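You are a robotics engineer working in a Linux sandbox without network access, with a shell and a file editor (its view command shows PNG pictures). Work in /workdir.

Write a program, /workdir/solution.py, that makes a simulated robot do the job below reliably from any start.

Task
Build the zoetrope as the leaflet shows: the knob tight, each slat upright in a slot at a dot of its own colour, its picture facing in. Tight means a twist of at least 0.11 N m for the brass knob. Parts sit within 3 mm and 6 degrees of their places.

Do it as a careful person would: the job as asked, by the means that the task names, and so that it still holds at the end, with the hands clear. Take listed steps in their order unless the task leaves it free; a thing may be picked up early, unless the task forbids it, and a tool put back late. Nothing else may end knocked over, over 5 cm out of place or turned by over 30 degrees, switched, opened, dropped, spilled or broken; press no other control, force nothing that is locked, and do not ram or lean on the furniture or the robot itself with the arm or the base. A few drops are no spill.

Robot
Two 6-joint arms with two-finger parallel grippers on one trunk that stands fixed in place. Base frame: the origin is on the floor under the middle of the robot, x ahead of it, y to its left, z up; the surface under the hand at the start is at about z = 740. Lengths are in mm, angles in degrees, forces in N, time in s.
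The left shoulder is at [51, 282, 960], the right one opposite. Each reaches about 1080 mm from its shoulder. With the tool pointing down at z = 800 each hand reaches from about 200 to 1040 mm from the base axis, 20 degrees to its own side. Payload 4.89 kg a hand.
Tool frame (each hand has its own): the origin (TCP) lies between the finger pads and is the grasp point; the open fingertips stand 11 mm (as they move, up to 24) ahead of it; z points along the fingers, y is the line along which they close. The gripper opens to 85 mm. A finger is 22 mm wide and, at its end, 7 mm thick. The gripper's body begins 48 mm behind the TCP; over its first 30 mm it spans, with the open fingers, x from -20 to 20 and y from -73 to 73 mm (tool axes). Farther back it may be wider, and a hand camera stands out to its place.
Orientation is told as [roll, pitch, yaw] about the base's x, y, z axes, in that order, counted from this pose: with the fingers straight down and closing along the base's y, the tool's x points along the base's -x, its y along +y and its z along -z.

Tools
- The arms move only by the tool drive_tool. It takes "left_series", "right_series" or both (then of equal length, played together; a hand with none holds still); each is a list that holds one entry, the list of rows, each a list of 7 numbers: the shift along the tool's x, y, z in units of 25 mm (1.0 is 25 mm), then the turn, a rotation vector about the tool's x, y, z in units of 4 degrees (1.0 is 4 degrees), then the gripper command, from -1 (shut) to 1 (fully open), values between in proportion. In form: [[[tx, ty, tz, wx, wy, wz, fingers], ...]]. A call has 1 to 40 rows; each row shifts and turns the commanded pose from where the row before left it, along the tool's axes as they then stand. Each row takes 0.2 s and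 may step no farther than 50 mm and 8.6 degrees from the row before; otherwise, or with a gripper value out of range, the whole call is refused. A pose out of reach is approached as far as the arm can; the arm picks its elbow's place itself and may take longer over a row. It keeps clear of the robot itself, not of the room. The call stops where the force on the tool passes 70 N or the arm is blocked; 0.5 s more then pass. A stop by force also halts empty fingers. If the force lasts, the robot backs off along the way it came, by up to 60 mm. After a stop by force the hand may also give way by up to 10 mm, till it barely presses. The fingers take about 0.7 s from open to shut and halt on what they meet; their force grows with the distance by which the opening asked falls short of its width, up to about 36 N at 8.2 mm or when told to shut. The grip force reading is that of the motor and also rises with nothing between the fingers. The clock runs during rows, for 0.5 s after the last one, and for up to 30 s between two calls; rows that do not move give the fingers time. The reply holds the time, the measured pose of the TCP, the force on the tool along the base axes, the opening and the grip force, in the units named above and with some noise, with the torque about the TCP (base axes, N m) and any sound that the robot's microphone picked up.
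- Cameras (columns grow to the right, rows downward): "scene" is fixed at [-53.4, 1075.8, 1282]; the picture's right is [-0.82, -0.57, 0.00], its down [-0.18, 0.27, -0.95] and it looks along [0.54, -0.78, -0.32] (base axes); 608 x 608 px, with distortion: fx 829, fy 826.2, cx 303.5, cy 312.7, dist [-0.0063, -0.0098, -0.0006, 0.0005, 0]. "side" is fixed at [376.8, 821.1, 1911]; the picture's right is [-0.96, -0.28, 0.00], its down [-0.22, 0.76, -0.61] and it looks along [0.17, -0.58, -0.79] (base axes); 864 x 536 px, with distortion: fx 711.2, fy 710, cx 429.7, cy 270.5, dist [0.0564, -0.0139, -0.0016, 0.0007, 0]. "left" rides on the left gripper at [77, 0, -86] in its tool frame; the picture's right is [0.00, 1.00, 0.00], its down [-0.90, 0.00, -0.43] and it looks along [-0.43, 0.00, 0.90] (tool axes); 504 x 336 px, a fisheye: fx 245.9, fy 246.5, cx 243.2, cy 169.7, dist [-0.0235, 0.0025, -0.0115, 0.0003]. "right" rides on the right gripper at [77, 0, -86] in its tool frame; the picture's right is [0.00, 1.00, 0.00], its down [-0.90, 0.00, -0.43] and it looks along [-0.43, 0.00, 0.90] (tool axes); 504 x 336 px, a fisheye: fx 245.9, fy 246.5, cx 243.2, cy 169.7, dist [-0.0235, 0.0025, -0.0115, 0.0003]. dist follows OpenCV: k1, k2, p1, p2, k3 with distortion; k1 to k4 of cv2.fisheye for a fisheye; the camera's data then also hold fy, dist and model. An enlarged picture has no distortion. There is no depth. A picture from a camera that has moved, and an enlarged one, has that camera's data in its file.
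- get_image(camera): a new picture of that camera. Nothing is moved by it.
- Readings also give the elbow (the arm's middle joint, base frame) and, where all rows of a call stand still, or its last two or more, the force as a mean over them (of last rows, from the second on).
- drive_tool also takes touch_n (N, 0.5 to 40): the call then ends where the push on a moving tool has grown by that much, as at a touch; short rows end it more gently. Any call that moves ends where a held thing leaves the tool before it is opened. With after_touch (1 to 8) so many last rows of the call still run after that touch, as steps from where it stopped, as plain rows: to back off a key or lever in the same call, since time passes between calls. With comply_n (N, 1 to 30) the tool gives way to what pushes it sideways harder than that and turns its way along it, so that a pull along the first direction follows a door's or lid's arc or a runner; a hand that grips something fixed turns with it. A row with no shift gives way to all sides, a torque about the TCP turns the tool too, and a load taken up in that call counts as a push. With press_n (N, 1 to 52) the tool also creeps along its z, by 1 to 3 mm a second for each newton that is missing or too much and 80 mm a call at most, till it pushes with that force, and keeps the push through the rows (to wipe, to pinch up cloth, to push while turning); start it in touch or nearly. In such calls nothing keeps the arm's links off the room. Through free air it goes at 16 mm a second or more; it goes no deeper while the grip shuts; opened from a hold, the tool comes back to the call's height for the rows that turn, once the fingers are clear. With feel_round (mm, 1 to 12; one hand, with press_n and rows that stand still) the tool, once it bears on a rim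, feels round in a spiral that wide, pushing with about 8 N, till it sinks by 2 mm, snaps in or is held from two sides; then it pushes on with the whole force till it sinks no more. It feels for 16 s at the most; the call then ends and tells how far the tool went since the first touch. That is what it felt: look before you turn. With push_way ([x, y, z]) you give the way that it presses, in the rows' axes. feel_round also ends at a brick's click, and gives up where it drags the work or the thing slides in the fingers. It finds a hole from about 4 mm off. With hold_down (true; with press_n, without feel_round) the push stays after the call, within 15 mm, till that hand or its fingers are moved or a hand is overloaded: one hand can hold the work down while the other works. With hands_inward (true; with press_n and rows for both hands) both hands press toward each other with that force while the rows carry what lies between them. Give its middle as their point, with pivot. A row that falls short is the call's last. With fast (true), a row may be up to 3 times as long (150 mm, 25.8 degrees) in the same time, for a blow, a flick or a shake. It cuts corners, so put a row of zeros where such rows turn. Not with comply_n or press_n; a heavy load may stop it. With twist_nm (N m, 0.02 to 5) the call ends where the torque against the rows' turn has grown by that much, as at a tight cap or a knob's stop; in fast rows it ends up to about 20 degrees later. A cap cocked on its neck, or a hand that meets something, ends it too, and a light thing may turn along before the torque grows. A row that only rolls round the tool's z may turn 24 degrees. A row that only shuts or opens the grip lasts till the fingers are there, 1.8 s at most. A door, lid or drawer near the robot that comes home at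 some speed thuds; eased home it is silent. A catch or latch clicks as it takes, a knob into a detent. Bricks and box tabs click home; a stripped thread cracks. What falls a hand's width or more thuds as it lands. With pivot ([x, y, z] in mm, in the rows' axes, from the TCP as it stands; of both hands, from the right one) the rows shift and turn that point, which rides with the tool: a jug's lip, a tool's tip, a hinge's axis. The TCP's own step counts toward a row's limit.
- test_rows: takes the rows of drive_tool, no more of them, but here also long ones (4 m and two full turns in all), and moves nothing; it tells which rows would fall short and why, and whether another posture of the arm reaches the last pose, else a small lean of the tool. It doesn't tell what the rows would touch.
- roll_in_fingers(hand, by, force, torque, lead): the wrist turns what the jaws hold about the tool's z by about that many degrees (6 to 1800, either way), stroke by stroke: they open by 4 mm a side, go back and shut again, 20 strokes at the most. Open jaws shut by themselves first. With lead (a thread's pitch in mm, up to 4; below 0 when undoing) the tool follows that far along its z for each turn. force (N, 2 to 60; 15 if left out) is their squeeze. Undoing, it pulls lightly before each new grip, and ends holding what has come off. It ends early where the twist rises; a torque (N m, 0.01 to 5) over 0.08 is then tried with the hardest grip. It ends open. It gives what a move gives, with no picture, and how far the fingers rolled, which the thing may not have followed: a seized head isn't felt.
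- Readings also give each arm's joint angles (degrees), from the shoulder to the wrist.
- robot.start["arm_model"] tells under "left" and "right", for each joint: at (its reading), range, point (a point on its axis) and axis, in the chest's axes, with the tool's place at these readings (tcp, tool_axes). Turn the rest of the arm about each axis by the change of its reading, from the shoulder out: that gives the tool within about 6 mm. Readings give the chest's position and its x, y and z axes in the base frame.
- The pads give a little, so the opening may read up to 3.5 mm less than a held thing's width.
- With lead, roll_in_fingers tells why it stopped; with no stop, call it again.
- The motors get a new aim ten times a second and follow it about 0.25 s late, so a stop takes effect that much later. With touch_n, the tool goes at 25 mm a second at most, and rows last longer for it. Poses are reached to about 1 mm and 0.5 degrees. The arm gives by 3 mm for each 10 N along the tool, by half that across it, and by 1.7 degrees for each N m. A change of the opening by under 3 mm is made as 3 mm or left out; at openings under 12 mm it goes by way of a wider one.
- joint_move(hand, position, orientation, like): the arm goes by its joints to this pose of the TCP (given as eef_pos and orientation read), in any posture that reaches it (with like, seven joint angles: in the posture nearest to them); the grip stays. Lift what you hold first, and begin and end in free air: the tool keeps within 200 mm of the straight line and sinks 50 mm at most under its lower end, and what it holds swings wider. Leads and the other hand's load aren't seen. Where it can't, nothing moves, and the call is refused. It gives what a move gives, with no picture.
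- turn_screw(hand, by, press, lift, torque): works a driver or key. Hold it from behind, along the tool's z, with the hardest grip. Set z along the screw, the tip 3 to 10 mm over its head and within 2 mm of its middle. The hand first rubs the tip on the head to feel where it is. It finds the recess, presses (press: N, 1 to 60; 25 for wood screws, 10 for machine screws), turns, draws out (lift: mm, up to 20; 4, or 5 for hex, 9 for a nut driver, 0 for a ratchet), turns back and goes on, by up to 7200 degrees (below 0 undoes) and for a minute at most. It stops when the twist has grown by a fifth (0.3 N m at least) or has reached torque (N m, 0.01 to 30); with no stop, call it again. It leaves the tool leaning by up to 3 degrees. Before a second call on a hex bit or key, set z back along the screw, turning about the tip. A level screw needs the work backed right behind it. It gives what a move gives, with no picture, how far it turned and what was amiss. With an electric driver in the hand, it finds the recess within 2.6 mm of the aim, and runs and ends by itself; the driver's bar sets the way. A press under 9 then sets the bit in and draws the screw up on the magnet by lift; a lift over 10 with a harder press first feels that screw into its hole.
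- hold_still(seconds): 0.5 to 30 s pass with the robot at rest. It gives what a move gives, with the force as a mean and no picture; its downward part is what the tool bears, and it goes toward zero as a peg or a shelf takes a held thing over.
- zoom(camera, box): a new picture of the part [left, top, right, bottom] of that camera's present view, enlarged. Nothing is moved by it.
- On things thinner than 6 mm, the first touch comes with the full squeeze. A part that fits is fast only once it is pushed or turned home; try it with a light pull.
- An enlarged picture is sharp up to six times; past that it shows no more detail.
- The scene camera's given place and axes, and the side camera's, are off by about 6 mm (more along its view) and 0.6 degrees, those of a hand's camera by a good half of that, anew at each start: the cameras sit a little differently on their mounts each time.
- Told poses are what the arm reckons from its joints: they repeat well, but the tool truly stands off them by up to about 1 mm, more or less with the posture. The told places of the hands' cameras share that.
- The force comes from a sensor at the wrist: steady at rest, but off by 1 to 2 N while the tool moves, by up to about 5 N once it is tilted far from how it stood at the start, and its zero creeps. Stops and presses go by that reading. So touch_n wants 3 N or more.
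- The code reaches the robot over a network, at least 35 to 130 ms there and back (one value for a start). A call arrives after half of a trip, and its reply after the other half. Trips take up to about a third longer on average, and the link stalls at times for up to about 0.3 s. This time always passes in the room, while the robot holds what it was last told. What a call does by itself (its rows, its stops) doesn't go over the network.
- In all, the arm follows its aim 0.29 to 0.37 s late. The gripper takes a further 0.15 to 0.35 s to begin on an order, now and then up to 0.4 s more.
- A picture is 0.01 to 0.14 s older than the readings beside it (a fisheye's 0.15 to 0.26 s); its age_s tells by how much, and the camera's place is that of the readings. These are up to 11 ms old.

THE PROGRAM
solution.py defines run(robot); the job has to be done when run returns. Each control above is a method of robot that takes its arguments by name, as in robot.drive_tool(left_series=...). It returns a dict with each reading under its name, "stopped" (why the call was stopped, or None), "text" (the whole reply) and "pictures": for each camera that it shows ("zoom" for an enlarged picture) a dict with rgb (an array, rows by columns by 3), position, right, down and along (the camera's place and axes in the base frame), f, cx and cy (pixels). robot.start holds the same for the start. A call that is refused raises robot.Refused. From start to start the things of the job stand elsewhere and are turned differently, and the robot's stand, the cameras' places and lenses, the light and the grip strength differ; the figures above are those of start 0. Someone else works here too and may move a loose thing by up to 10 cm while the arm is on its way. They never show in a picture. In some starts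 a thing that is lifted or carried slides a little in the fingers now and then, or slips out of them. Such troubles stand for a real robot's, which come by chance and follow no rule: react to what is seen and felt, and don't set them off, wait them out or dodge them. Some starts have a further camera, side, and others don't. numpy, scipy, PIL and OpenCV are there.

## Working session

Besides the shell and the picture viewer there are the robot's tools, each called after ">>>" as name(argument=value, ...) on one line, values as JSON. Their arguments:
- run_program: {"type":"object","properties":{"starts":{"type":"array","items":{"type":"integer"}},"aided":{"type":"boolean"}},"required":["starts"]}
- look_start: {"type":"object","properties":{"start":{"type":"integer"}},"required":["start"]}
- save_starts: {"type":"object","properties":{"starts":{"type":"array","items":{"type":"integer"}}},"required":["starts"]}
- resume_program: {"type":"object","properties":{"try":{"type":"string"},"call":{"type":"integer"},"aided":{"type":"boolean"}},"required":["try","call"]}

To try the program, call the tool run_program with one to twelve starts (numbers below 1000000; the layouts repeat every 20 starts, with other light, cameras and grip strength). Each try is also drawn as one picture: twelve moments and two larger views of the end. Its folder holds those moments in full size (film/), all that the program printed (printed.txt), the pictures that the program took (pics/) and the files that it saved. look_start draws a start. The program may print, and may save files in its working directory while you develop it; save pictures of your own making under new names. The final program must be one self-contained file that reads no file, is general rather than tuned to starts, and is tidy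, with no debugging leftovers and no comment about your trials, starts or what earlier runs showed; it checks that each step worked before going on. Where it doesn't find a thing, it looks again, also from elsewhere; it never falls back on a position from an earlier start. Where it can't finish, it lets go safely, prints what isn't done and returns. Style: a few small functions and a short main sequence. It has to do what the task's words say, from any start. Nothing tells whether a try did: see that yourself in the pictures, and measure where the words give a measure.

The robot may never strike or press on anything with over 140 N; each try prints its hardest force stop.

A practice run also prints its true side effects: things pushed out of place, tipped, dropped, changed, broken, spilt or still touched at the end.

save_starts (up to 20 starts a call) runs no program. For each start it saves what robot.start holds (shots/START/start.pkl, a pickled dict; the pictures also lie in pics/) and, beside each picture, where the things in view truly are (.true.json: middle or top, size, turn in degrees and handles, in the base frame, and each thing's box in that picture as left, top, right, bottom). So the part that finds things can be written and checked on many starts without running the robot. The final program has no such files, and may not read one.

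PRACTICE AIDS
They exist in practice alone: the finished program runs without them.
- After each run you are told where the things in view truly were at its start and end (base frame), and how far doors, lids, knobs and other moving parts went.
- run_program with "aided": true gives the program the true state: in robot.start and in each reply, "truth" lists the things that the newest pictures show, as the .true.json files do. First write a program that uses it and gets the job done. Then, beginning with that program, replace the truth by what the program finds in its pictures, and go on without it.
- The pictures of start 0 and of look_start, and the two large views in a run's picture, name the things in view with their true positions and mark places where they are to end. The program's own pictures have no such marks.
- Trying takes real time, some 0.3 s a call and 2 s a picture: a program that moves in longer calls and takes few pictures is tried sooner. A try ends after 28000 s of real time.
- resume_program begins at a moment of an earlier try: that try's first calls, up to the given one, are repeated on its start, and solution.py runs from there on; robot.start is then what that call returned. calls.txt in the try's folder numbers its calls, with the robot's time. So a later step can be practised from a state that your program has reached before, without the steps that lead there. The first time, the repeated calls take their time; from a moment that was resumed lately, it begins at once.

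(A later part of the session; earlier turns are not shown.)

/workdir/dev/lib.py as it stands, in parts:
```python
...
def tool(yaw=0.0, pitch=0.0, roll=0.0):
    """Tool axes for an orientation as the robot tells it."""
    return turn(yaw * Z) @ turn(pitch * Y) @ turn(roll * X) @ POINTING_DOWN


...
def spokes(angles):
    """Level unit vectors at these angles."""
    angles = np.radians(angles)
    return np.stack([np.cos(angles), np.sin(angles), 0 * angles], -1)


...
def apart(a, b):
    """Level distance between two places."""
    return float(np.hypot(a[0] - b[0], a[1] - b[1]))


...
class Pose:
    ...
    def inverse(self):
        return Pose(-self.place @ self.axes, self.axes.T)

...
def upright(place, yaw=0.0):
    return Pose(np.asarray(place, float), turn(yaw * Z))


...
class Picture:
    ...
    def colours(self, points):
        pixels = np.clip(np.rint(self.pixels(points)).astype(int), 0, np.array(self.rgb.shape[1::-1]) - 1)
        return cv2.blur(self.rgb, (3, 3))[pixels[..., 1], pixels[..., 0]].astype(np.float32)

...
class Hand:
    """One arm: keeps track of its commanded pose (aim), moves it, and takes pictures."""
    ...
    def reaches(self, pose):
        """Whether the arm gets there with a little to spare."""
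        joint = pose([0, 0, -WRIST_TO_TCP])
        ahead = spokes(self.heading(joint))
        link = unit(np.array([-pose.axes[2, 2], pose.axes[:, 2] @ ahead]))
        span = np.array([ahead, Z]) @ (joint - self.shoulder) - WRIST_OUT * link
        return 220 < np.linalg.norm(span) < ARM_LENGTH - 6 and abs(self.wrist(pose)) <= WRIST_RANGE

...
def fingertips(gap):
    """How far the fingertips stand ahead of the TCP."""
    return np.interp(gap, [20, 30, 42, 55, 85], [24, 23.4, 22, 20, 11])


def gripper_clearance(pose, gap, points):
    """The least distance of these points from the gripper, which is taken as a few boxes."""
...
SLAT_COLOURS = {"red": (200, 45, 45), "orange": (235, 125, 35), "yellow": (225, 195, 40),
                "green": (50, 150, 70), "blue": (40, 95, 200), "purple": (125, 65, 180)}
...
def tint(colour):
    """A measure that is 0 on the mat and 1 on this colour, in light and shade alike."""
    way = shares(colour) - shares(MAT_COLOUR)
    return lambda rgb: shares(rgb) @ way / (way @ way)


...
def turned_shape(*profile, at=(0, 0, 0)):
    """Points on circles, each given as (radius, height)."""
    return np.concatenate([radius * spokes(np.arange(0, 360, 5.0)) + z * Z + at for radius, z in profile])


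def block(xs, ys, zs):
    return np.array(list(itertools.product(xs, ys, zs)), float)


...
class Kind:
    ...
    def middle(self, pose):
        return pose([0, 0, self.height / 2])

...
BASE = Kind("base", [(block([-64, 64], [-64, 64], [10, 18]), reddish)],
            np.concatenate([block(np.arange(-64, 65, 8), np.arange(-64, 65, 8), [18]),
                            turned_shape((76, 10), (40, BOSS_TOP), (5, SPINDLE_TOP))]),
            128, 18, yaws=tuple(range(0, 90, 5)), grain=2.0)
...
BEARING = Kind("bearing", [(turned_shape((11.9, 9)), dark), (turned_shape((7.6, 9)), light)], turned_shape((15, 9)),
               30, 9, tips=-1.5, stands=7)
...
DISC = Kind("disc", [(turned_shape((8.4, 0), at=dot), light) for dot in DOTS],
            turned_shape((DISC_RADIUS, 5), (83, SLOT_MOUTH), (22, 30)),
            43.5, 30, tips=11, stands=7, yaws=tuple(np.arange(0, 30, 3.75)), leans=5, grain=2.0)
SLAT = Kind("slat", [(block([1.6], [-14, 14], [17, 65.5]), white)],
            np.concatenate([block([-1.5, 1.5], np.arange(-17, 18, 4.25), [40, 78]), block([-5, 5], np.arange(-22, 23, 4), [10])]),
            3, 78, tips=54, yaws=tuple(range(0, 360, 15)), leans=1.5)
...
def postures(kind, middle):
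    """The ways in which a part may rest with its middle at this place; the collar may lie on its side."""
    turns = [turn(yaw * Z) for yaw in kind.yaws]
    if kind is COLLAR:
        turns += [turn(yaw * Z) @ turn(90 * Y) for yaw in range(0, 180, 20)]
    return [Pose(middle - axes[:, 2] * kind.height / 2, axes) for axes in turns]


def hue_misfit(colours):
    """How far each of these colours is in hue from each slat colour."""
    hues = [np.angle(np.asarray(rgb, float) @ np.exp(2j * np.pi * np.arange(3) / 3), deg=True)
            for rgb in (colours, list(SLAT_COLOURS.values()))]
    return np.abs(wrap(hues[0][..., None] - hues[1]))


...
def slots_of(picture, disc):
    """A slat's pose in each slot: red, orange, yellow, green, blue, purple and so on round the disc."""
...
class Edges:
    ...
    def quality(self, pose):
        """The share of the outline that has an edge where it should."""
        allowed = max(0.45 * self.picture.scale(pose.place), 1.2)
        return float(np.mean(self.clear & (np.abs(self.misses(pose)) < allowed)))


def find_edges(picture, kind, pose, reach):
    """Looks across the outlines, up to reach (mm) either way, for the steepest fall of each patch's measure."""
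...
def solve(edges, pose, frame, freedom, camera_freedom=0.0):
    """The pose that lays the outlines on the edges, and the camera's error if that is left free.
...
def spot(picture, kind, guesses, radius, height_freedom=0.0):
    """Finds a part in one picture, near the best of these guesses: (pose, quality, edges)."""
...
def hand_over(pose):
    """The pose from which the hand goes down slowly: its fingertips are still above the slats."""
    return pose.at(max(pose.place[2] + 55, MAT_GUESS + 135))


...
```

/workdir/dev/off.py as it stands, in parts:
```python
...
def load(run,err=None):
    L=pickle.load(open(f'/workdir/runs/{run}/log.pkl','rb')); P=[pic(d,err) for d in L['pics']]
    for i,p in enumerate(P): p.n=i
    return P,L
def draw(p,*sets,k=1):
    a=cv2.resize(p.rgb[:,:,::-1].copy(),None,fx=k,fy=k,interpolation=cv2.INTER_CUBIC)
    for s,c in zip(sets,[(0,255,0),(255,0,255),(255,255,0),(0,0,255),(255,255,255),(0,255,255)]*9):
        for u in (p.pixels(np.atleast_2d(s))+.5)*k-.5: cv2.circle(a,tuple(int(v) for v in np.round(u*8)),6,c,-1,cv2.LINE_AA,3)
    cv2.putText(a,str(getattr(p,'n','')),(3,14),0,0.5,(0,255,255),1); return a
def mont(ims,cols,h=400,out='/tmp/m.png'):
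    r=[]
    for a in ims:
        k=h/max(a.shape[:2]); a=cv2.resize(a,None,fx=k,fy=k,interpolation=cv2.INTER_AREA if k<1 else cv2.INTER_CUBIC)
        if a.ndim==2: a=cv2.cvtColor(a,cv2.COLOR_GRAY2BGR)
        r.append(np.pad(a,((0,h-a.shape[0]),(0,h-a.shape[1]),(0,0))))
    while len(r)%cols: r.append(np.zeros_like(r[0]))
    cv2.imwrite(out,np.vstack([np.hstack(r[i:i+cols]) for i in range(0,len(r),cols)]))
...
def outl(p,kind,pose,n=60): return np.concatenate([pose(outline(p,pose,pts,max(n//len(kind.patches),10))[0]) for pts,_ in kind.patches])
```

```bash
cd /workdir; sed -n '602,612p;630,642p;1093,1102p;1132,1141p' runs/019_start38/debug.txt | cut -c1-230; grep -n 'grasp_force\|grip' runs/019_start38/calls.txt | head -3; sed -n '300,304p' runs/019_start38/calls.txt | cut -c1-300
```

```text
1100.8    . l 1 rows  [805.8, 144.4, 827.1] [-0.1, 0.0, -90.1] gap 2.7 F [0.2, -0.6, 0.2] T [0.11, 0.03, 0.01]  
1101.8    . l 1 rows  [805.8, 144.4, 827.1] [-0.1, 0.0, -90.1] gap 2.7 F [0.1, -0.7, 0.1] T [0.12, 0.02, 0.01]  
1101.8 HELD gripped blue slat off [-0.07 -0.55  0.42] tilt 0 gap 2.7
1103.9    . l 6 rows  [806.0, 144.5, 845.3] [-0.1, 0.0, -90.1] gap 2.7 F [0.3, 0.6, -0.5] T [-0.07, 0.03, -0.03]  
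1105.8    . l 5 rows  [805.5, 144.4, 974.6] [0.2, 0.0, -90.0] gap 2.7 F [-0.3, -0.1, -0.7] T [0.01, -0.04, -0.02]  
1105.8 HELD lifted blue slat off [-0.07 -0.46  0.92] tilt 0 gap 2.7
1107.3    . l 3 rows  [789.4, 74.2, 975.1] [0.2, -0.1, -96.2] gap 2.7 F [0.2, 0.1, -1.0] T [0.0, 0.03, -0.02]  
1107.3 INJECT drop blue slat [789.4  74.2 975.1]
1110.9    . l 5 rows  [789.3, 73.9, 975.2] [0.2, -0.1, -96.2] gap 0.0 F [0.0, 0.4, -0.9] T [-0.03, 0.0, -0.04]  
1110.9 TROUBLE insert_slat the slat slipped out of the fingers
1114.9    . l 16 rows  [746.3, -11.0, 1027.7] [0.1, 0.0, -0.2] gap 0.0 F [0.6, -0.4, -0.3] T [0.07, 0.07, -0.03]  
1138.3    . l 1 rows  [805.2, 343.0, 828.6] [0.0, -0.2, 89.8] gap 2.7 F [0.3, 0.0, -0.1] T [0.03, 0.04, -0.02]  
1139.3    . l 1 rows  [805.2, 343.0, 828.6] [0.0, -0.2, 89.8] gap 2.7 F [0.3, -0.4, 0.1] T [0.08, 0.04, -0.01]  
1139.3 HELD gripped blue slat off [0.04 0.05 0.42] tilt 0 gap 2.7
1141.3    . l 5 rows  [805.2, 342.9, 846.2] [0.0, -0.2, 89.8] gap 2.7 F [0.2, -0.3, -0.6] T [0.06, 0.02, -0.03]  
1141.3 INJECT drop blue slat [805.2 342.9 846.2]
1145.1    . l 5 rows  [805.2, 342.9, 846.2] [0.0, -0.2, 89.8] gap 2.7 F [0.4, -0.4, -0.4] T [0.08, 0.05, -0.03]  
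1146.9    . l 5 rows  [806.4, 342.7, 976.0] [0.0, -0.2, 89.8] gap 2.7 F [0.0, -0.4, -0.5] T [0.07, 0.0, -0.02]  
1146.9 HELD lifted blue slat off [-0.2   0.26 17.82] tilt 0 gap 2.7
1150.4    . l 13 rows  [765.8, -31.8, 966.7] [0.5, -0.1, 74.2] gap 2.7 F [0.5, 0.0, 0.2] T [0.01, 0.06, -0.01]  
1153.8    . l 13 rows {'touch_n': 5.0} [766.5, -31.6, 908.8] [0.4, -0.1, 74.1] gap 3.1 F [0.9, -0.2, 0.6] T [0.01, -0.04, 0.0] stopped in row 13 (left hand): the force on the tool changed by as much as was asked; the commanded pos
1155.8    . l 6 rows  [765.6, -31.8, 933.5] [0.5, -0.1, 74.2] gap 3.1 F [0.7, -0.7, -0.9] T [0.13, 0.1, -0.04]  
1155.8 TROUBLE insert_slat the blue slat did not go into its place
1159.2    . l 13 rows  [804.8, 343.3, 977.0] [-0.4, -0.4, 89.7] gap 3.1 F [0.8, -0.5, -0.8] T [0.1, 0.09, -0.02]  
1878.2    . l 1 rows  [716.4, 341.3, 822.5] [1.7, -3.7, 91.3] gap 3.1 F [5.8, 0.6, -0.4] T [0.12, -0.32, -0.13]  
1879.2    . l 1 rows  [716.4, 341.2, 822.5] [1.7, -3.7, 91.3] gap 3.1 F [5.5, 0.6, -0.2] T [0.11, -0.37, -0.13]  
1879.2 HELD gripped orange slat off [ 0.46  0.89 -4.49] tilt 1 gap 3.1
1881.4    . l 6 rows  [715.8, 341.4, 840.6] [1.8, -3.4, 91.4] gap 3.1 F [4.6, -1.6, -1.8] T [0.01, -0.3, -0.1]  
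1883.2    . l 5 rows  [716.0, 341.1, 975.2] [2.5, -3.7, 91.5] gap 2.7 F [0.0, -1.3, -1.0] T [0.21, -0.01, -0.04]  
1883.2 HELD lifted orange slat off [0.9  0.63 4.22] tilt 2 gap 2.7
1888.5    . l 22 rows  [632.9, -60.0, 965.2] [-0.9, -0.5, -49.3] gap 2.7 F [0.2, -0.6, -0.2] T [0.11, 0.0, -0.03]  
1891.8    . l 13 rows {'touch_n': 5.0} [632.9, -60.4, 900.3] [-0.9, -0.4, -49.2] gap 2.7 F [0.3, -0.6, 0.5] T [0.12, 0.01, -0.02]  
1891.8 HELD check orange slat off [0.55 0.12 4.24] tilt 3 gap 2.7
1896.5    . l 23 rows {'touch_n': 5.0, 'comply_n': 2} [633.2, -61.0, 881.8] [-0.9, -0.6, -49.3] gap 2.7 F [1.5, -0.9, 1.1] T [0.05, 0.11, -0.06] stopped in row 20 (left hand): the force on the tool changed by as much as was asked;
1937.7    . r 1 rows  [574.7, -360.8, 827.5] [-0.2, 0.2, -90.1] gap 2.7 F [-1.1, 0.0, 1.7] T [-0.02, -0.17, 0.01]  
1938.7    . r 1 rows  [574.7, -360.8, 827.5] [-0.1, 0.2, -90.1] gap 2.7 F [-0.7, -0.2, 1.8] T [0.01, -0.13, 0.0]  
1938.7 HELD gripped green slat off [0.39 0.46 0.42] tilt 0 gap 2.7
1940.8    . r 6 rows  [574.5, -360.9, 845.4] [-0.2, 0.2, -90.1] gap 2.7 F [-0.9, -0.4, 1.3] T [0.04, -0.1, -0.02]  
1942.5    . r 5 rows  [574.5, -360.8, 974.7] [-0.2, 0.2, -90.1] gap 2.7 F [-1.0, -0.5, 1.0] T [0.05, -0.13, -0.03]  
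1942.5 HELD lifted green slat off [0.39 0.73 0.62] tilt 0 gap 2.7
1942.5 INJECT drop green slat [ 574.5 -360.8  974.7]
1946.4    . r 5 rows  [574.6, -360.8, 974.7] [-0.2, 0.2, -90.1] gap 0.0 F [-1.0, -0.4, 1.2] T [0.05, -0.13, -0.03]  
1946.4 TROUBLE insert_slat the slat slipped out of the fingers
1950.2    . r 15 rows  [399.2, -524.1, 1079.8] [0.1, -0.4, -0.1] gap 0.0 F [-0.9, -0.3, 1.5] T [0.03, -0.11, -0.01]  
300 619.2 s drive_tool
301 619.3 s zoom
302 622.4 s drive_tool
303 622.5 s zoom
304 626.7 s drive_tool
```

```bash
cd /workdir; grep -n -B3 'slat at' runs/019_start32/debug.txt | grep 'pic\|slat at' | cut -c1-120 | tail -52
```

```text
801:1434.5 slat at 0.44 [ -2.06 -10.01  -0.  ] 1.28
802:1434.5 slat at 1.0 [0.03 0.42 0.03] 0.39
803:1434.5 slat at 1.0 [-0.18  0.04  0.01] 0.61
804:1434.5 slat at 1.0 [-0.05  0.06  0.02] 1.07
805:1434.5 slat at 0.75 [ 3.78 -3.18  0.  ] 0.47
806:1434.5 slat at 0.81 [-4.06  0.07  0.07] 0.33
807:1434.5 slat at 0.85 [ 3.86 -1.55  0.03] 0.88
808:1434.5 slat at 0.69 [ 3.52 -6.94  0.02] 1.47
809:1434.5 slat at 0.94 [ 3.92 -1.12 -0.01] 2.12
810:1434.5 slat at 1.0 [ 1.26 -0.41  0.04] 2.37
811:1434.5 slat at 1.0 [-0.07 -0.37  0.03] 0.45
813-1441.7    pic 124 look<view<look_at_disc<empty_slots<insist
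815:1441.7 slat at 0.89 [ 3.74  0.04 -0.02] 0.96
816:1441.7 slat at 0.49 [ 4.05 -7.37  0.02] 0.94
817:1441.7 slat at 1.0 [0.29 0.27 0.03] 1.07
818:1441.7 slat at 1.0 [-0.41 -0.04  0.02] 0.53
819:1441.7 slat at 1.0 [-0.41 -0.11  0.03] 0.51
820:1441.7 slat at 0.39 [ 4.99 -7.38  0.  ] 0.52
821:1441.7 slat at 0.91 [-5.53 -0.33  0.06] 3.54
822:1441.7 slat at 0.37 [-1.68 -0.59  0.01] 0.58
823:1441.7 slat at 0.39 [-1.99  6.64  0.02] 0.26
824:1441.7 slat at 1.0 [ 1.92 -0.27  0.04] 3.21
825:1441.7 slat at 1.0 [ 1.49 -0.44  0.04] 2.11
826:1441.7 slat at 1.0 [ 0.21 -0.38  0.03] 0.2
828-1448.9    pic 125 look<view<look_at_disc<insert_slat<insist
830:1448.9 slat at 0.45 [ -2.09 -10.06  -0.  ] 1.3
862-1500.5    pic 129 look<view<look_at_disc<empty_slots<insist
864:1500.5 slat at 1.0 [-1.68  0.2   0.03] 2.18
865:1500.5 slat at 1.0 [-0.36  0.34  0.03] 0.26
866:1500.5 slat at 1.0 [-1.83 -0.17  0.01] 2.52
867:1500.5 slat at 0.99 [ 1.64 -0.19  0.01] 1.84
868:1500.5 slat at 1.0 [-0.02 -0.29  0.03] 0.83
869:1500.5 slat at 0.8 [3.82 1.02 0.04] 0.8
870:1500.5 slat at 1.0 [1.48 0.01 0.02] 1.97
871:1500.5 slat at 0.77 [ 0.62 -8.75  0.01] 0.85
872:1500.5 slat at 0.61 [ 3.54 -6.74 -0.  ] 1.51
873:1500.5 slat at 1.0 [ 1.18 -0.15  0.03] 2.12
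874:1500.5 slat at 1.0 [-0.35  0.04  0.04] 0.31
875:1500.5 slat at 1.0 [ 1.37 -0.07  0.03] 2.59
877-1507.7    pic 130 look<view<look_at_disc<empty_slots<insist
879:1507.7 slat at 0.85 [-3.29  0.68  0.08] 1.87
880:1507.7 slat at 1.0 [-0.16  0.28  0.02] 0.62
881:1507.7 slat at 1.0 [-1.76 -0.25  0.02] 2.53
882:1507.7 slat at 1.0 [ 1.69 -0.46  0.02] 1.68
883:1507.7 slat at 1.0 [-0.27 -0.39  0.03] 0.36
884:1507.7 slat at 0.47 [5.38 7.98 0.02] 1.0
885:1507.7 slat at 1.0 [1.34 0.01 0.03] 2.15
886:1507.7 slat at 0.51 [ 5.27 -6.64 -0.01] 2.88
887:1507.7 slat at 0.34 [-1.93 -2.87 -0.02] 0.79
888:1507.7 slat at 1.0 [ 1.41 -0.13  0.03] 1.9
889:1507.7 slat at 1.0 [-0.03  0.09  0.03] 0.33
890:1507.7 slat at 0.89 [ 3.26 -0.1  -0.03] 1.69
```

```bash
cd /workdir; cat > /tmp/t.py <<'E'
import sys; sys.path.insert(0,'/workdir/dev'); from off import *
P,L=load('019_start32'); ims=[]
for i in (129,130):
    p=P[i]; F=[f for f in L['pics'][i]['fits'] if f[0]=='slat']
    ims.append(draw(p,*[outl(p,SLAT,Pose(f[1],f[2]),24) for f in F if f[3]<0.97]))
    print(p.rgb.shape)
mont(ims,2,700)
E
python /tmp/t.py
```

```text
(504, 504, 3)
(504, 504, 3)
```

View /tmp/m.png

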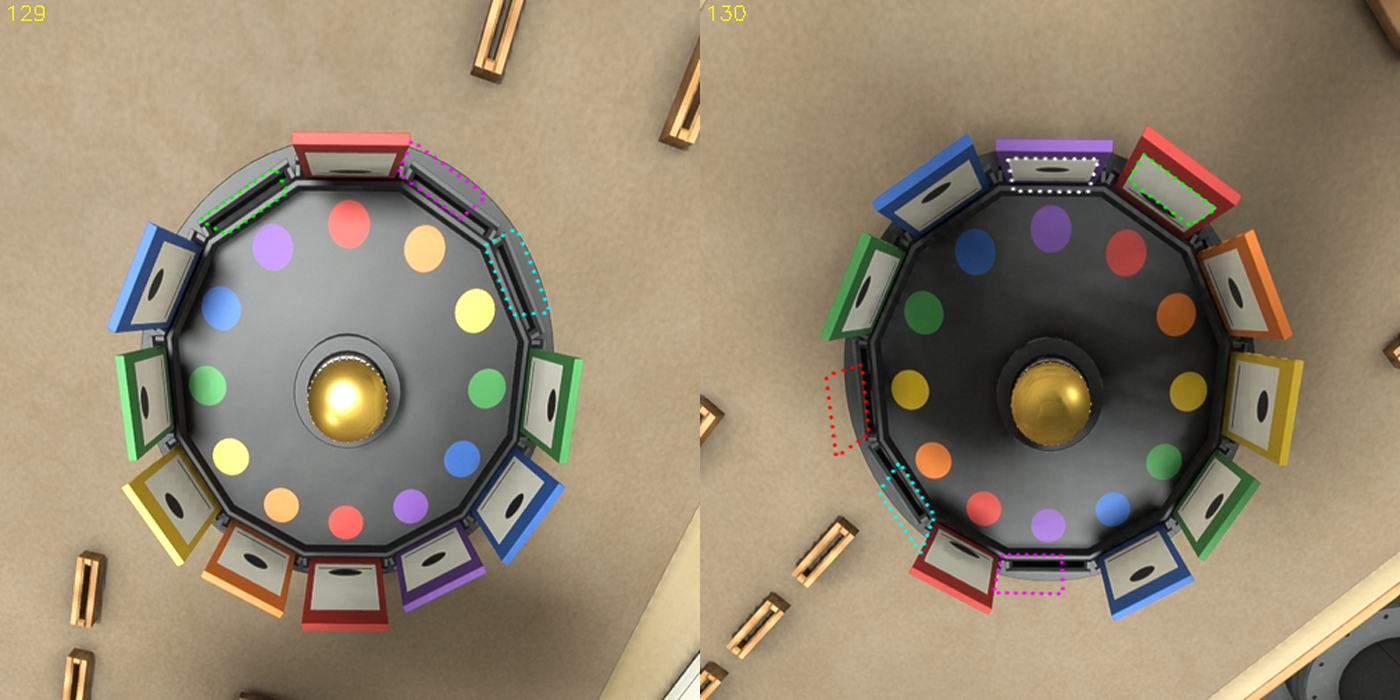

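```bash
cd /workdir; cat > /tmp/t.py <<'E'
import sys; sys.path.insert(0,'/workdir/dev'); from off import *
res=[]
for run in ['019_start32','019_start29','019_start38']:
  P,L=load(run)
  for i,p in enumerate(P):
    if 'look_at_disc' not in p.tag: continue
    F=[f for f in L['pics'][i]['fits'] if f[0]=='disc'][0]
    disc=Pose(F[1],F[2]); slots=slots_of(p,disc)
    T=[t for t in p.truth if 'slat' in t['name']]
    for k,s in enumerate(slots):
        c=list(SLAT_COLOURS)[k%6]
        there=any(np.linalg.norm(np.array(t['centre'])-SLAT.middle(s))<8 for t in T)
        pts=s(block(np.arange(-6,10,1.0),np.arange(-12,13,4.0),[78]))
        col=p.colours(pts)
        sat=np.ptp(col,axis=1)/(col.max(1)+4)
        ok=(hue_misfit(col).argmin(1)==k%6)&(tint(SLAT_COLOURS[c])(col)>0.4)
        res.append((run,i,k,c,there,ok.mean(),np.percentile(tint(SLAT_COLOURS[c])(col),80)))
for c in SLAT_COLOURS:
    for th in (True,False):
        v=np.array([r[5:] for r in res if r[3]==c and r[4]==th]); print(c,th,len(v),v.min(0),np.median(v,0),v.max(0))
E
python /tmp/t.py; grep -v '   \. ' runs/019_start36/debug.txt | grep -A16 -m1 'strays' | cut -c1-170
```

```text
red True 78 [0.3 0.5] [0.46 0.82] [0.57 1.03]
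red False 80 [0.   0.09] [0.   0.14] [0.  0.2]
orange True 51 [0.39 0.7 ] [0.5  1.09] [0.63 1.25]
orange False 107 [0.   0.17] [0.   0.26] [0.07 0.36]
yellow True 75 [0.38 0.64] [0.56 1.15] [0.69 1.33]
yellow False 83 [0.   0.18] [0.   0.29] [0.   0.41]
green True 85 [0.12 0.38] [0.35 0.51] [0.44 0.61]
green False 73 [ 0.   -0.12] [ 0.   -0.06] [0.   0.04]
blue True 65 [0.12 0.32] [0.33 0.51] [0.47 0.63]
blue False 93 [ 0.   -0.21] [ 0.   -0.13] [0.   0.07]
purple True 15 [0.23 0.44] [0.4  0.53] [0.44 0.6 ]
purple False 143 [ 0.   -0.26] [ 0.   -0.13] [0.48 0.67]
477.2 strays 
     bearing [610. 146. 751.] 0 
     bearing [592. 131. 778.] 0 
     bearing [615.  83. 778.] 0
500.6    pic 64 look<view<find_spindle<bring_to_spindle<thread
500.6 spindle left [ 740.6  -110.13  853.  ] 1.0
504.0    pic 65 look<view<confirm<examine<bring_to_spindle
504.0 confirm bearing [608.86 146.99 755.93] 0.8
507.2    pic 66 look<view<measure<examine<bring_to_spindle
511.6    pic 67 look<view<measure<examine<bring_to_spindle
517.7    pic 68 look<view<measure<examine<bring_to_spindle
525.4    pic 69 look<view<measure<examine<bring_to_spindle
525.4 TROUBLE thread the bearing is not where it was seen
531.2    pic 70 look<view<find_spindle<bring_to_spindle<thread
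531.2 spindle left [ 740.53 -110.56  853.  ] 1.0
534.5    pic 71 look<view<confirm<examine<bring_to_spindle
534.5 confirm bearing [610.34 146.7  752.11] 0.72
```

```bash
cd /workdir; cat > /tmp/t.py <<'E'
import sys; sys.path.insert(0,'/workdir/dev'); from off import *
res=[]
for run in ['019_start32','019_start29','019_start38']:
  P,L=load(run)
  for i,p in enumerate(P):
    if 'look_at_disc' not in p.tag: continue
    F=[f for f in L['pics'][i]['fits'] if f[0]=='disc'][0]
    disc=Pose(F[1],F[2]); slots=slots_of(p,disc)
    T=[t for t in p.truth if 'slat' in t['name']]
    mat=np.median(p.colours(disc(turned_shape((92,83)))),axis=0)
    for k,s in enumerate(slots):
        c=list(SLAT_COLOURS)[k%6]
        there=any(np.linalg.norm(np.array(t['centre'])-SLAT.middle(s))<8 for t in T)
        col=p.colours(s(block(np.arange(-6,10,1.0),np.arange(-12,13,4.0),[78])))
        m=tint(SLAT_COLOURS[c])
        ok=(hue_misfit(col).argmin(1)==k%6)&(m(col)-m(mat)>0.3)
        res.append((run,i,k,c,there,ok.mean(),np.percentile(m(col),80)-m(mat)))
  print(mat)
for c in SLAT_COLOURS:
    for th in (True,False):
        v=np.array([r[5:] for r in res if r[3]==c and r[4]==th]); print(c,th,len(v),v.min(0),np.median(v,0),v.max(0))
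P,L=load('019_start36')
print([t for t in P[66].truth if 'bear' in t['name']])
mont([draw(P[i]) for i in (65,66,67,68,69)],5,300)
E
python /tmp/t.py
```

```text
[165.  146.5 118.5]
[133. 117.  97.]
[130.5 112.   97.5]
red True 78 [0.3  0.35] [0.45 0.68] [0.56 0.88]
red False 80 [ 0.   -0.07] [ 0.   -0.01] [0.   0.04]
orange True 51 [0.34 0.46] [0.47 0.85] [0.61 1.04]
orange False 107 [ 0.   -0.08] [ 0.   -0.01] [0.04 0.07]
yellow True 75 [0.21 0.31] [0.5  0.88] [0.67 1.03]
yellow False 83 [ 0.   -0.07] [ 0. -0.] [0.   0.08]
green True 85 [0.28 0.48] [0.44 0.6 ] [0.53 0.72]
green False 73 [ 0.   -0.02] [0.   0.01] [0.   0.16]
blue True 65 [0.32 0.49] [0.45 0.66] [0.62 0.77]
blue False 93 [ 0.   -0.03] [0.   0.01] [0.   0.19]
purple True 15 [0.31 0.67] [0.51 0.75] [0.56 0.79]
purple False 143 [ 0.   -0.04] [0.   0.03] [0.62 0.84]
[{'name': 'ball bearing', 'centre': [741.0, -110.0, 797.0], 'size': [30.0, 30.0, 9.0], 'yaw': -105.0, 'tilt': 0, 'foot_top_z': [793.0, 802.0]}, {'name': 'ball bearing', 'centre': [611.0, 148.0, 757.0], 'size': [30.0, 30.0, 9.0], 'yaw': -86.0, 'tilt': 17, 'foot_top_z': [747.0, 768.0]}]
```

View /tmp/m.png

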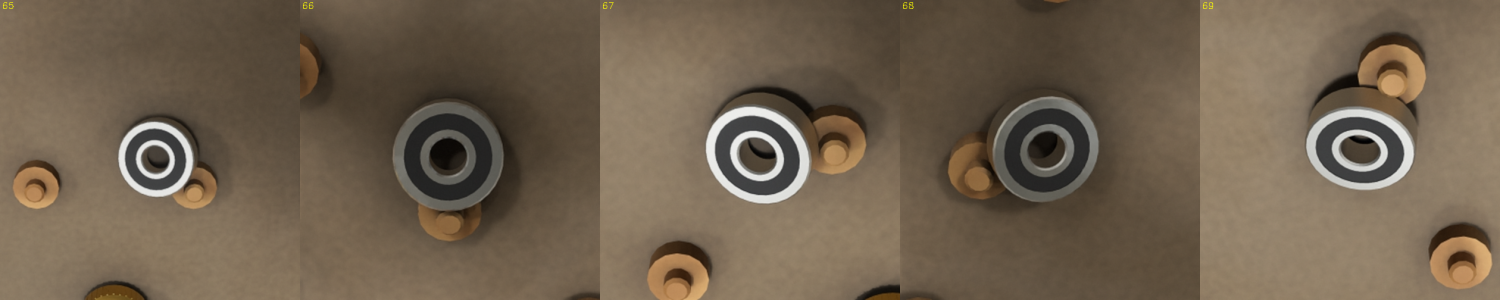

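```bash
cd /workdir; for r in runs/019*; do grep -h 'felt top\|pressed' $r/debug.txt | cut -d' ' -f2-4 | tr '\n' ';'; echo; done; cat > /tmp/t.py <<'E'
import sys; sys.path.insert(0,'/workdir/dev'); from off import *
from dataclasses import replace
P,L=load('019_start36')
for leans in (8,15):
    K=replace(BEARING,stands=0,leans=leans)
    pose,q,_=spot(P[65],K,postures(K,np.array([610,146,755.])),22,6); print(pose.place,pose.tilt,q)
    E=[];pics=[]
    for i in (66,67,68,69):
        p,q,e=spot(P[i],K,[pose],14,4); print('  ',i,p.place,p.tilt,q)
        if q>0.6 and len(pics)<2: E+=e; pics.append(P[i])
    frame, freedom = upright(K.middle(pose)), [10, 10, 10, leans, leans, 5]
    for _ in range(2):
        p2,_=solve(E,pose,frame,freedom); E=[find_edges(x,K,p2,0.8) for x in pics]
    print(K.middle(p2),p2.tilt,[e.quality(p2) for e in E])
E
python /tmp/t.py
```

```text
felt top -0.65;felt top 46.15;pressed bearing -0.55;felt top -0.78;felt top 16.25;pressed bearing -0.95;felt top -4.55;felt top -0.75;felt top -2.15;
felt top -0.09;felt top 46.31;pressed bearing -0.39;felt top 0.48;felt top 15.31;pressed bearing -0.69;felt top -0.39;felt top -2.19;
felt top 0.1;felt top -3.6;felt top 46.4;pressed bearing 0.1;felt top 0.07;
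felt top 0.28;felt top 46.08;pressed bearing -0.12;felt top -0.86;felt top 15.78;pressed bearing -0.42;felt top -0.22;felt top -4.62;felt top -1.82;
[612.8  148.83 750.98] 16.319657428420026 1.0
   66 [612.12 148.9  753.53] 17.596397832156516 1.0
   67 [612.26 148.81 752.86] 17.01820530531014 1.0
   68 [612.33 149.01 753.32] 17.09791317193242 1.0
   69 [612.26 148.93 752.42] 17.11815392839006 1.0
[611.26 147.98 757.52] 17.19829065167778 [1.0, 1.0]
[612.86 148.89 751.  ] 16.863308100656972 1.0
   66 [612.13 148.91 753.51] 17.679882835773558 1.0
   67 [612.26 148.81 752.86] 17.022114522198017 1.0
   68 [612.33 149.01 753.32] 17.10634448583417 1.0
   69 [612.27 148.94 752.44] 17.128447442414068 1.0
[611.26 147.98 757.52] 17.20065135358414 [1.0, 1.0]
```

```bash
cd /workdir; for r in runs/019_start29 runs/019_start32 runs/019_start36 runs/019_start38; do grep -B2 'sunk [cbdwk][oeian][lasso]' $r/debug.txt | grep 'comply\|sunk' | sed -E 's/.*(comply_n[^]]*\]).*(F \[[^]]*\]).*(stopped)?.*/\1 \2/' | sed "s/comply_n': 2}//" | cut -c1-70 | tr '\n' '|' | sed 's/moved[^|]*|/\n/g'; done
```

```text
 [591.0, -60.3, 869.4] F [-0.9, 0.4, 0.0]| [590.9, -60.2, 869.1] F [-0.5, 0.1, 0.6]|215.1 sunk collar (0.0, 0.0, 0) 12.81 of 74.0 
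 [589.0, -58.8, 862.3] F [0.1, -0.3, 1.1]| [589.0, -58.8, 862.3] F [-0.1, -0.3, 1.5]|275.6 sunk bearing (0.0, 0.0, 0) 12.93 of 63.0 
 [591.2, -59.2, 866.9] F [0.7, -0.3, -2.5]| [591.2, -59.8, 829.9] F [0.0, -0.3, -0.2]|348.0 sunk disc (0.0, 0.0, 0) 55.33 of 59.0 
 [590.2, -59.8, 862.9] F [-0.4, 0.2, 1.5]| [590.2, -59.8, 862.9] F [-0.3, 0.2, 1.4]|413.5 sunk bearing (0.0, 0.0, 0) 12.53 of 33.0 
 [589.8, -59.3, 863.5] F [0.1, -0.7, 0.3]| [590.0, -59.7, 855.6] F [-0.1, 0.4, 0.5]|585.3 sunk washer (0.0, 0.0, 0) 20.63 of 24.0 
 [591.2, -60.7, 876.5] F [-0.1, 0.8, -1.6]| [591.3, -60.8, 878.5] F [0.3, 0.2, -0.4]|640.9 sunk knob (0.0, 0.0, 0) 0.88 of 9 
 [590.6, -59.8, 879.2] F [0.8, -0.2, 0.7]| [590.2, -59.8, 876.2] F [0.7, -0.4, 1.4]|647.8 sunk knob (-2.2, 0.0, 0) 3.18 of 9 
 [790.4, 40.3, 844.8] F [-0.2, 0.1, 0.2]| [790.3, 40.3, 808.8] F [-0.2, 0.5, 0.1]|237.5 sunk collar (0.0, 0.0, 0) 74.59 of 74.0 
 [791.3, 40.0, 864.0] F [-0.9, 0.5, 0.3]| [791.3, 40.2, 863.2] F [-0.3, 0.2, 0.8]|300.9 sunk bearing (0.0, 0.0, 0) 13.15 of 63.0 
 [790.7, 39.8, 831.2] F [0.2, 0.0, 0.2]| [790.5, 40.0, 831.1] F [0.3, 0.0, 1.2]|377.1 sunk disc (0.0, 0.0, 0) 53.83 of 59.0 
 [791.0, 40.4, 862.8] F [-0.6, 0.2, 0.5]| [791.0, 40.2, 862.0] F [-0.3, 0.3, 0.9]|446.0 sunk bearing (0.0, 0.0, 0) 13.7 of 33.0 
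 [790.2, 40.4, 855.7] F [0.0, 0.5, 1.3]| [790.0, 40.2, 855.7] F [0.9, 0.8, 0.9]|511.2 sunk washer (0.0, 0.0, 0) 21.18 of 24.0 
 [791.4, 40.3, 874.1] F [-0.2, 0.2, 0.8]| [791.4, 40.3, 874.1] F [0.6, 0.1, 0.9]|568.8 sunk knob (0.0, 0.0, 0) 4.12 of 9 
 [726.8, -102.9, 866.2] F [-3.2, 2.1, 1.1]| [727.0, -103.0, 861.6] F [-1.5, 0.7, -0.3]|222.5 sunk collar (0.0, 0.0, 0) 16.31 of 16 
 [740.4, -109.6, 861.1] F [-0.2, -0.5, 1.2]| [740.4, -109.7, 861.1] F [0.1, -0.1, 1.7]|339.5 sunk bearing (0.0, 0.0, 0) 13.64 of 63.0 
 [740.5, -110.1, 828.8] F [0.4, -0.2, 1.0]| [740.5, -110.1, 828.8] F [0.2, -0.1, 1.2]|416.2 sunk disc (0.0, 0.0, 0) 55.35 of 59.0 
 [690.7, -10.4, 846.9] F [-0.6, -0.5, 0.4]| [690.7, -10.6, 810.8] F [0.4, 0.1, 0.9]|227.6 sunk collar (0.0, 0.0, 0) 73.81 of 74.0 
 [690.0, -9.7, 862.2] F [0.1, -0.2, 1.5]| [690.0, -9.7, 862.2] F [-0.4, -0.5, 1.6]|291.1 sunk bearing (0.0, 0.0, 0) 13.53 of 63.0 
 [691.4, -9.9, 866.1] F [-1.3, -0.7, 0.2]| [691.5, -9.9, 859.6] F [-0.6, -0.2, -1.3]|361.5 sunk disc (0.0, 0.0, 0) 25.01 of 59.0 
 [692.0, -10.5, 863.6] F [1.0, -0.9, 0.9]| [691.8, -10.7, 862.9] F [0.7, -0.6, 1.2]|429.8 sunk bearing (0.0, 0.0, 0) 13.68 of 33.0 
 [692.0, -10.7, 856.0] F [-0.4, 0.5, 1.6]| [692.0, -10.9, 856.0] F [-0.6, 0.9, 1.5]|494.6 sunk washer (0.0, 0.0, 0) 21.1 of 24.0 
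 [692.9, -11.3, 875.9] F [-0.9, -0.2, 1.0]| [692.9, -11.3, 875.9] F [0.1, -0.4, 0.8]|656.9 sunk knob (0.0, 0.0, 0) 3.3 of 9 
```

```bash
cd /workdir; cat > /tmp/mc.py <<'E'
import sys; sys.path.insert(0,'/workdir/dev'); from off import *
rng=np.random.default_rng(0)
S=np.array([690,-35,749.]); B=S+[-115,210,0]
H=[B+[x,y,0] for x in (140,230) for y in (-55,11,77,143)]+[B+[0,y,0] for y in (-362,-428,-494,-560)]
pegs=np.concatenate([turned_shape((9,7),(3.5,16),at=B+[0,y,0]) for y in (0,62,122)])
holders=np.concatenate([upright(h,180)(SLAT.body[SLAT.body[:,2]<20]) for h in H])
fix=np.concatenate([upright(S)(BASE.body),upright(S+[0,0,48])(DISC.body),pegs,holders])
ring=[upright(S+78*spokes(30.*k)+53*Z,30*k+180)(SLAT.body[SLAT.body[:,2]>20]) for k in range(12)]
def mk(side):
    h=Hand.__new__(Hand); h.shoulder=np.array([60,420*side,960.]); return h
hands=[mk(1),mk(-1)]
low=fix[fix[:,2]<772]
def best(pose,pts,shifts,yaws,pitches,hs):
    pts=pts[np.linalg.norm(pts[:,:2]-pose.place[:2],axis=1)<200]
    b=-99
    for s in shifts:
        for y in yaws:
            for p in pitches:
                ax=tool(y,p); g=pose@Pose(s*X-3*Z*0-ax[:,2]*fingertips(47),ax)
                if any(h.reaches(hand_over(g)) for h in hs):
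                    b=max(b,gripper_clearance(g,47,pts))
                    if b>1: return True
    return False
R={}
for n in range(500):
    k=rng.integers(12); h=H[k]
    mode='lift' if n%2 else 'carry'
    if mode=='lift':
        a=rng.choice([0,180])+rng.normal(0,35); c=h+spokes(a)*rng.uniform(40,70); yaw=a+rng.normal(0,15)+rng.choice([0,180],p=[.8,.2])
    else:
        t=rng.uniform(0,1); c=h*(1-t)+t*(S+78*spokes(rng.uniform(0,360)))+[*rng.normal(0,35,2),0]; yaw=rng.uniform(0,360)
    pose=upright(c,yaw); loc=pose.inverse()(low)
    if apart(c,S)<91: R.setdefault((mode,'ondrum'),[]).append(1); continue
    if np.any((abs(loc[:,0])<39)&(abs(loc[:,1])<17)): R.setdefault((mode,'leaning'),[]).append(1); continue
    m=rng.integers(0,12); others=[upright(x,180)(SLAT.body) for j,x in enumerate(H) if j!=k and rng.random()>m/12]
    now=np.concatenate([fix]+others+ring[:m]); end=np.concatenate([fix]+ring)
    near=[hands[0] if c[1]>S[1] else hands[1]]
    for name,pts in (('now',now),('end',end)):
        for opt,args in dict(cur=([0],[0],[0],near),shift=([0,-12,-24,12],[0],[0],near),both=([0,-12,-24,12],[0],[0],hands),anyg=([0,-12,-24,12,24],[0,180],[0],hands),pitch=([0,-12,-24,12,24],[0,180],[0,20,-20],hands)).items():
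            R.setdefault((mode,name,opt),[]).append(best(pose,pts,*args))
for k in sorted(R): print(k,len(R[k]),round(np.mean(R[k]),2))
E
time python /tmp/mc.py
```

```text
('carry', 'end', 'anyg') 79 0.61
('carry', 'end', 'both') 79 0.49
('carry', 'end', 'cur') 79 0.38
('carry', 'end', 'pitch') 79 0.77
('carry', 'end', 'shift') 79 0.48
('carry', 'leaning') 117 1.0
('carry', 'now', 'anyg') 79 0.57
('carry', 'now', 'both') 79 0.49
('carry', 'now', 'cur') 79 0.38
('carry', 'now', 'pitch') 79 0.65
('carry', 'now', 'shift') 79 0.47
('carry', 'ondrum') 54 1.0
('lift', 'end', 'anyg') 113 0.92
('lift', 'end', 'both') 113 0.81
('lift', 'end', 'cur') 113 0.65
('lift', 'end', 'pitch') 113 0.92
('lift', 'end', 'shift') 113 0.73
('lift', 'leaning') 137 1.0
('lift', 'now', 'anyg') 113 0.84
('lift', 'now', 'both') 113 0.73
('lift', 'now', 'cur') 113 0.49
('lift', 'now', 'pitch') 113 0.9
('lift', 'now', 'shift') 113 0.65
real	0m4.849s
user	0m4.717s
sys	0m0.243s
```

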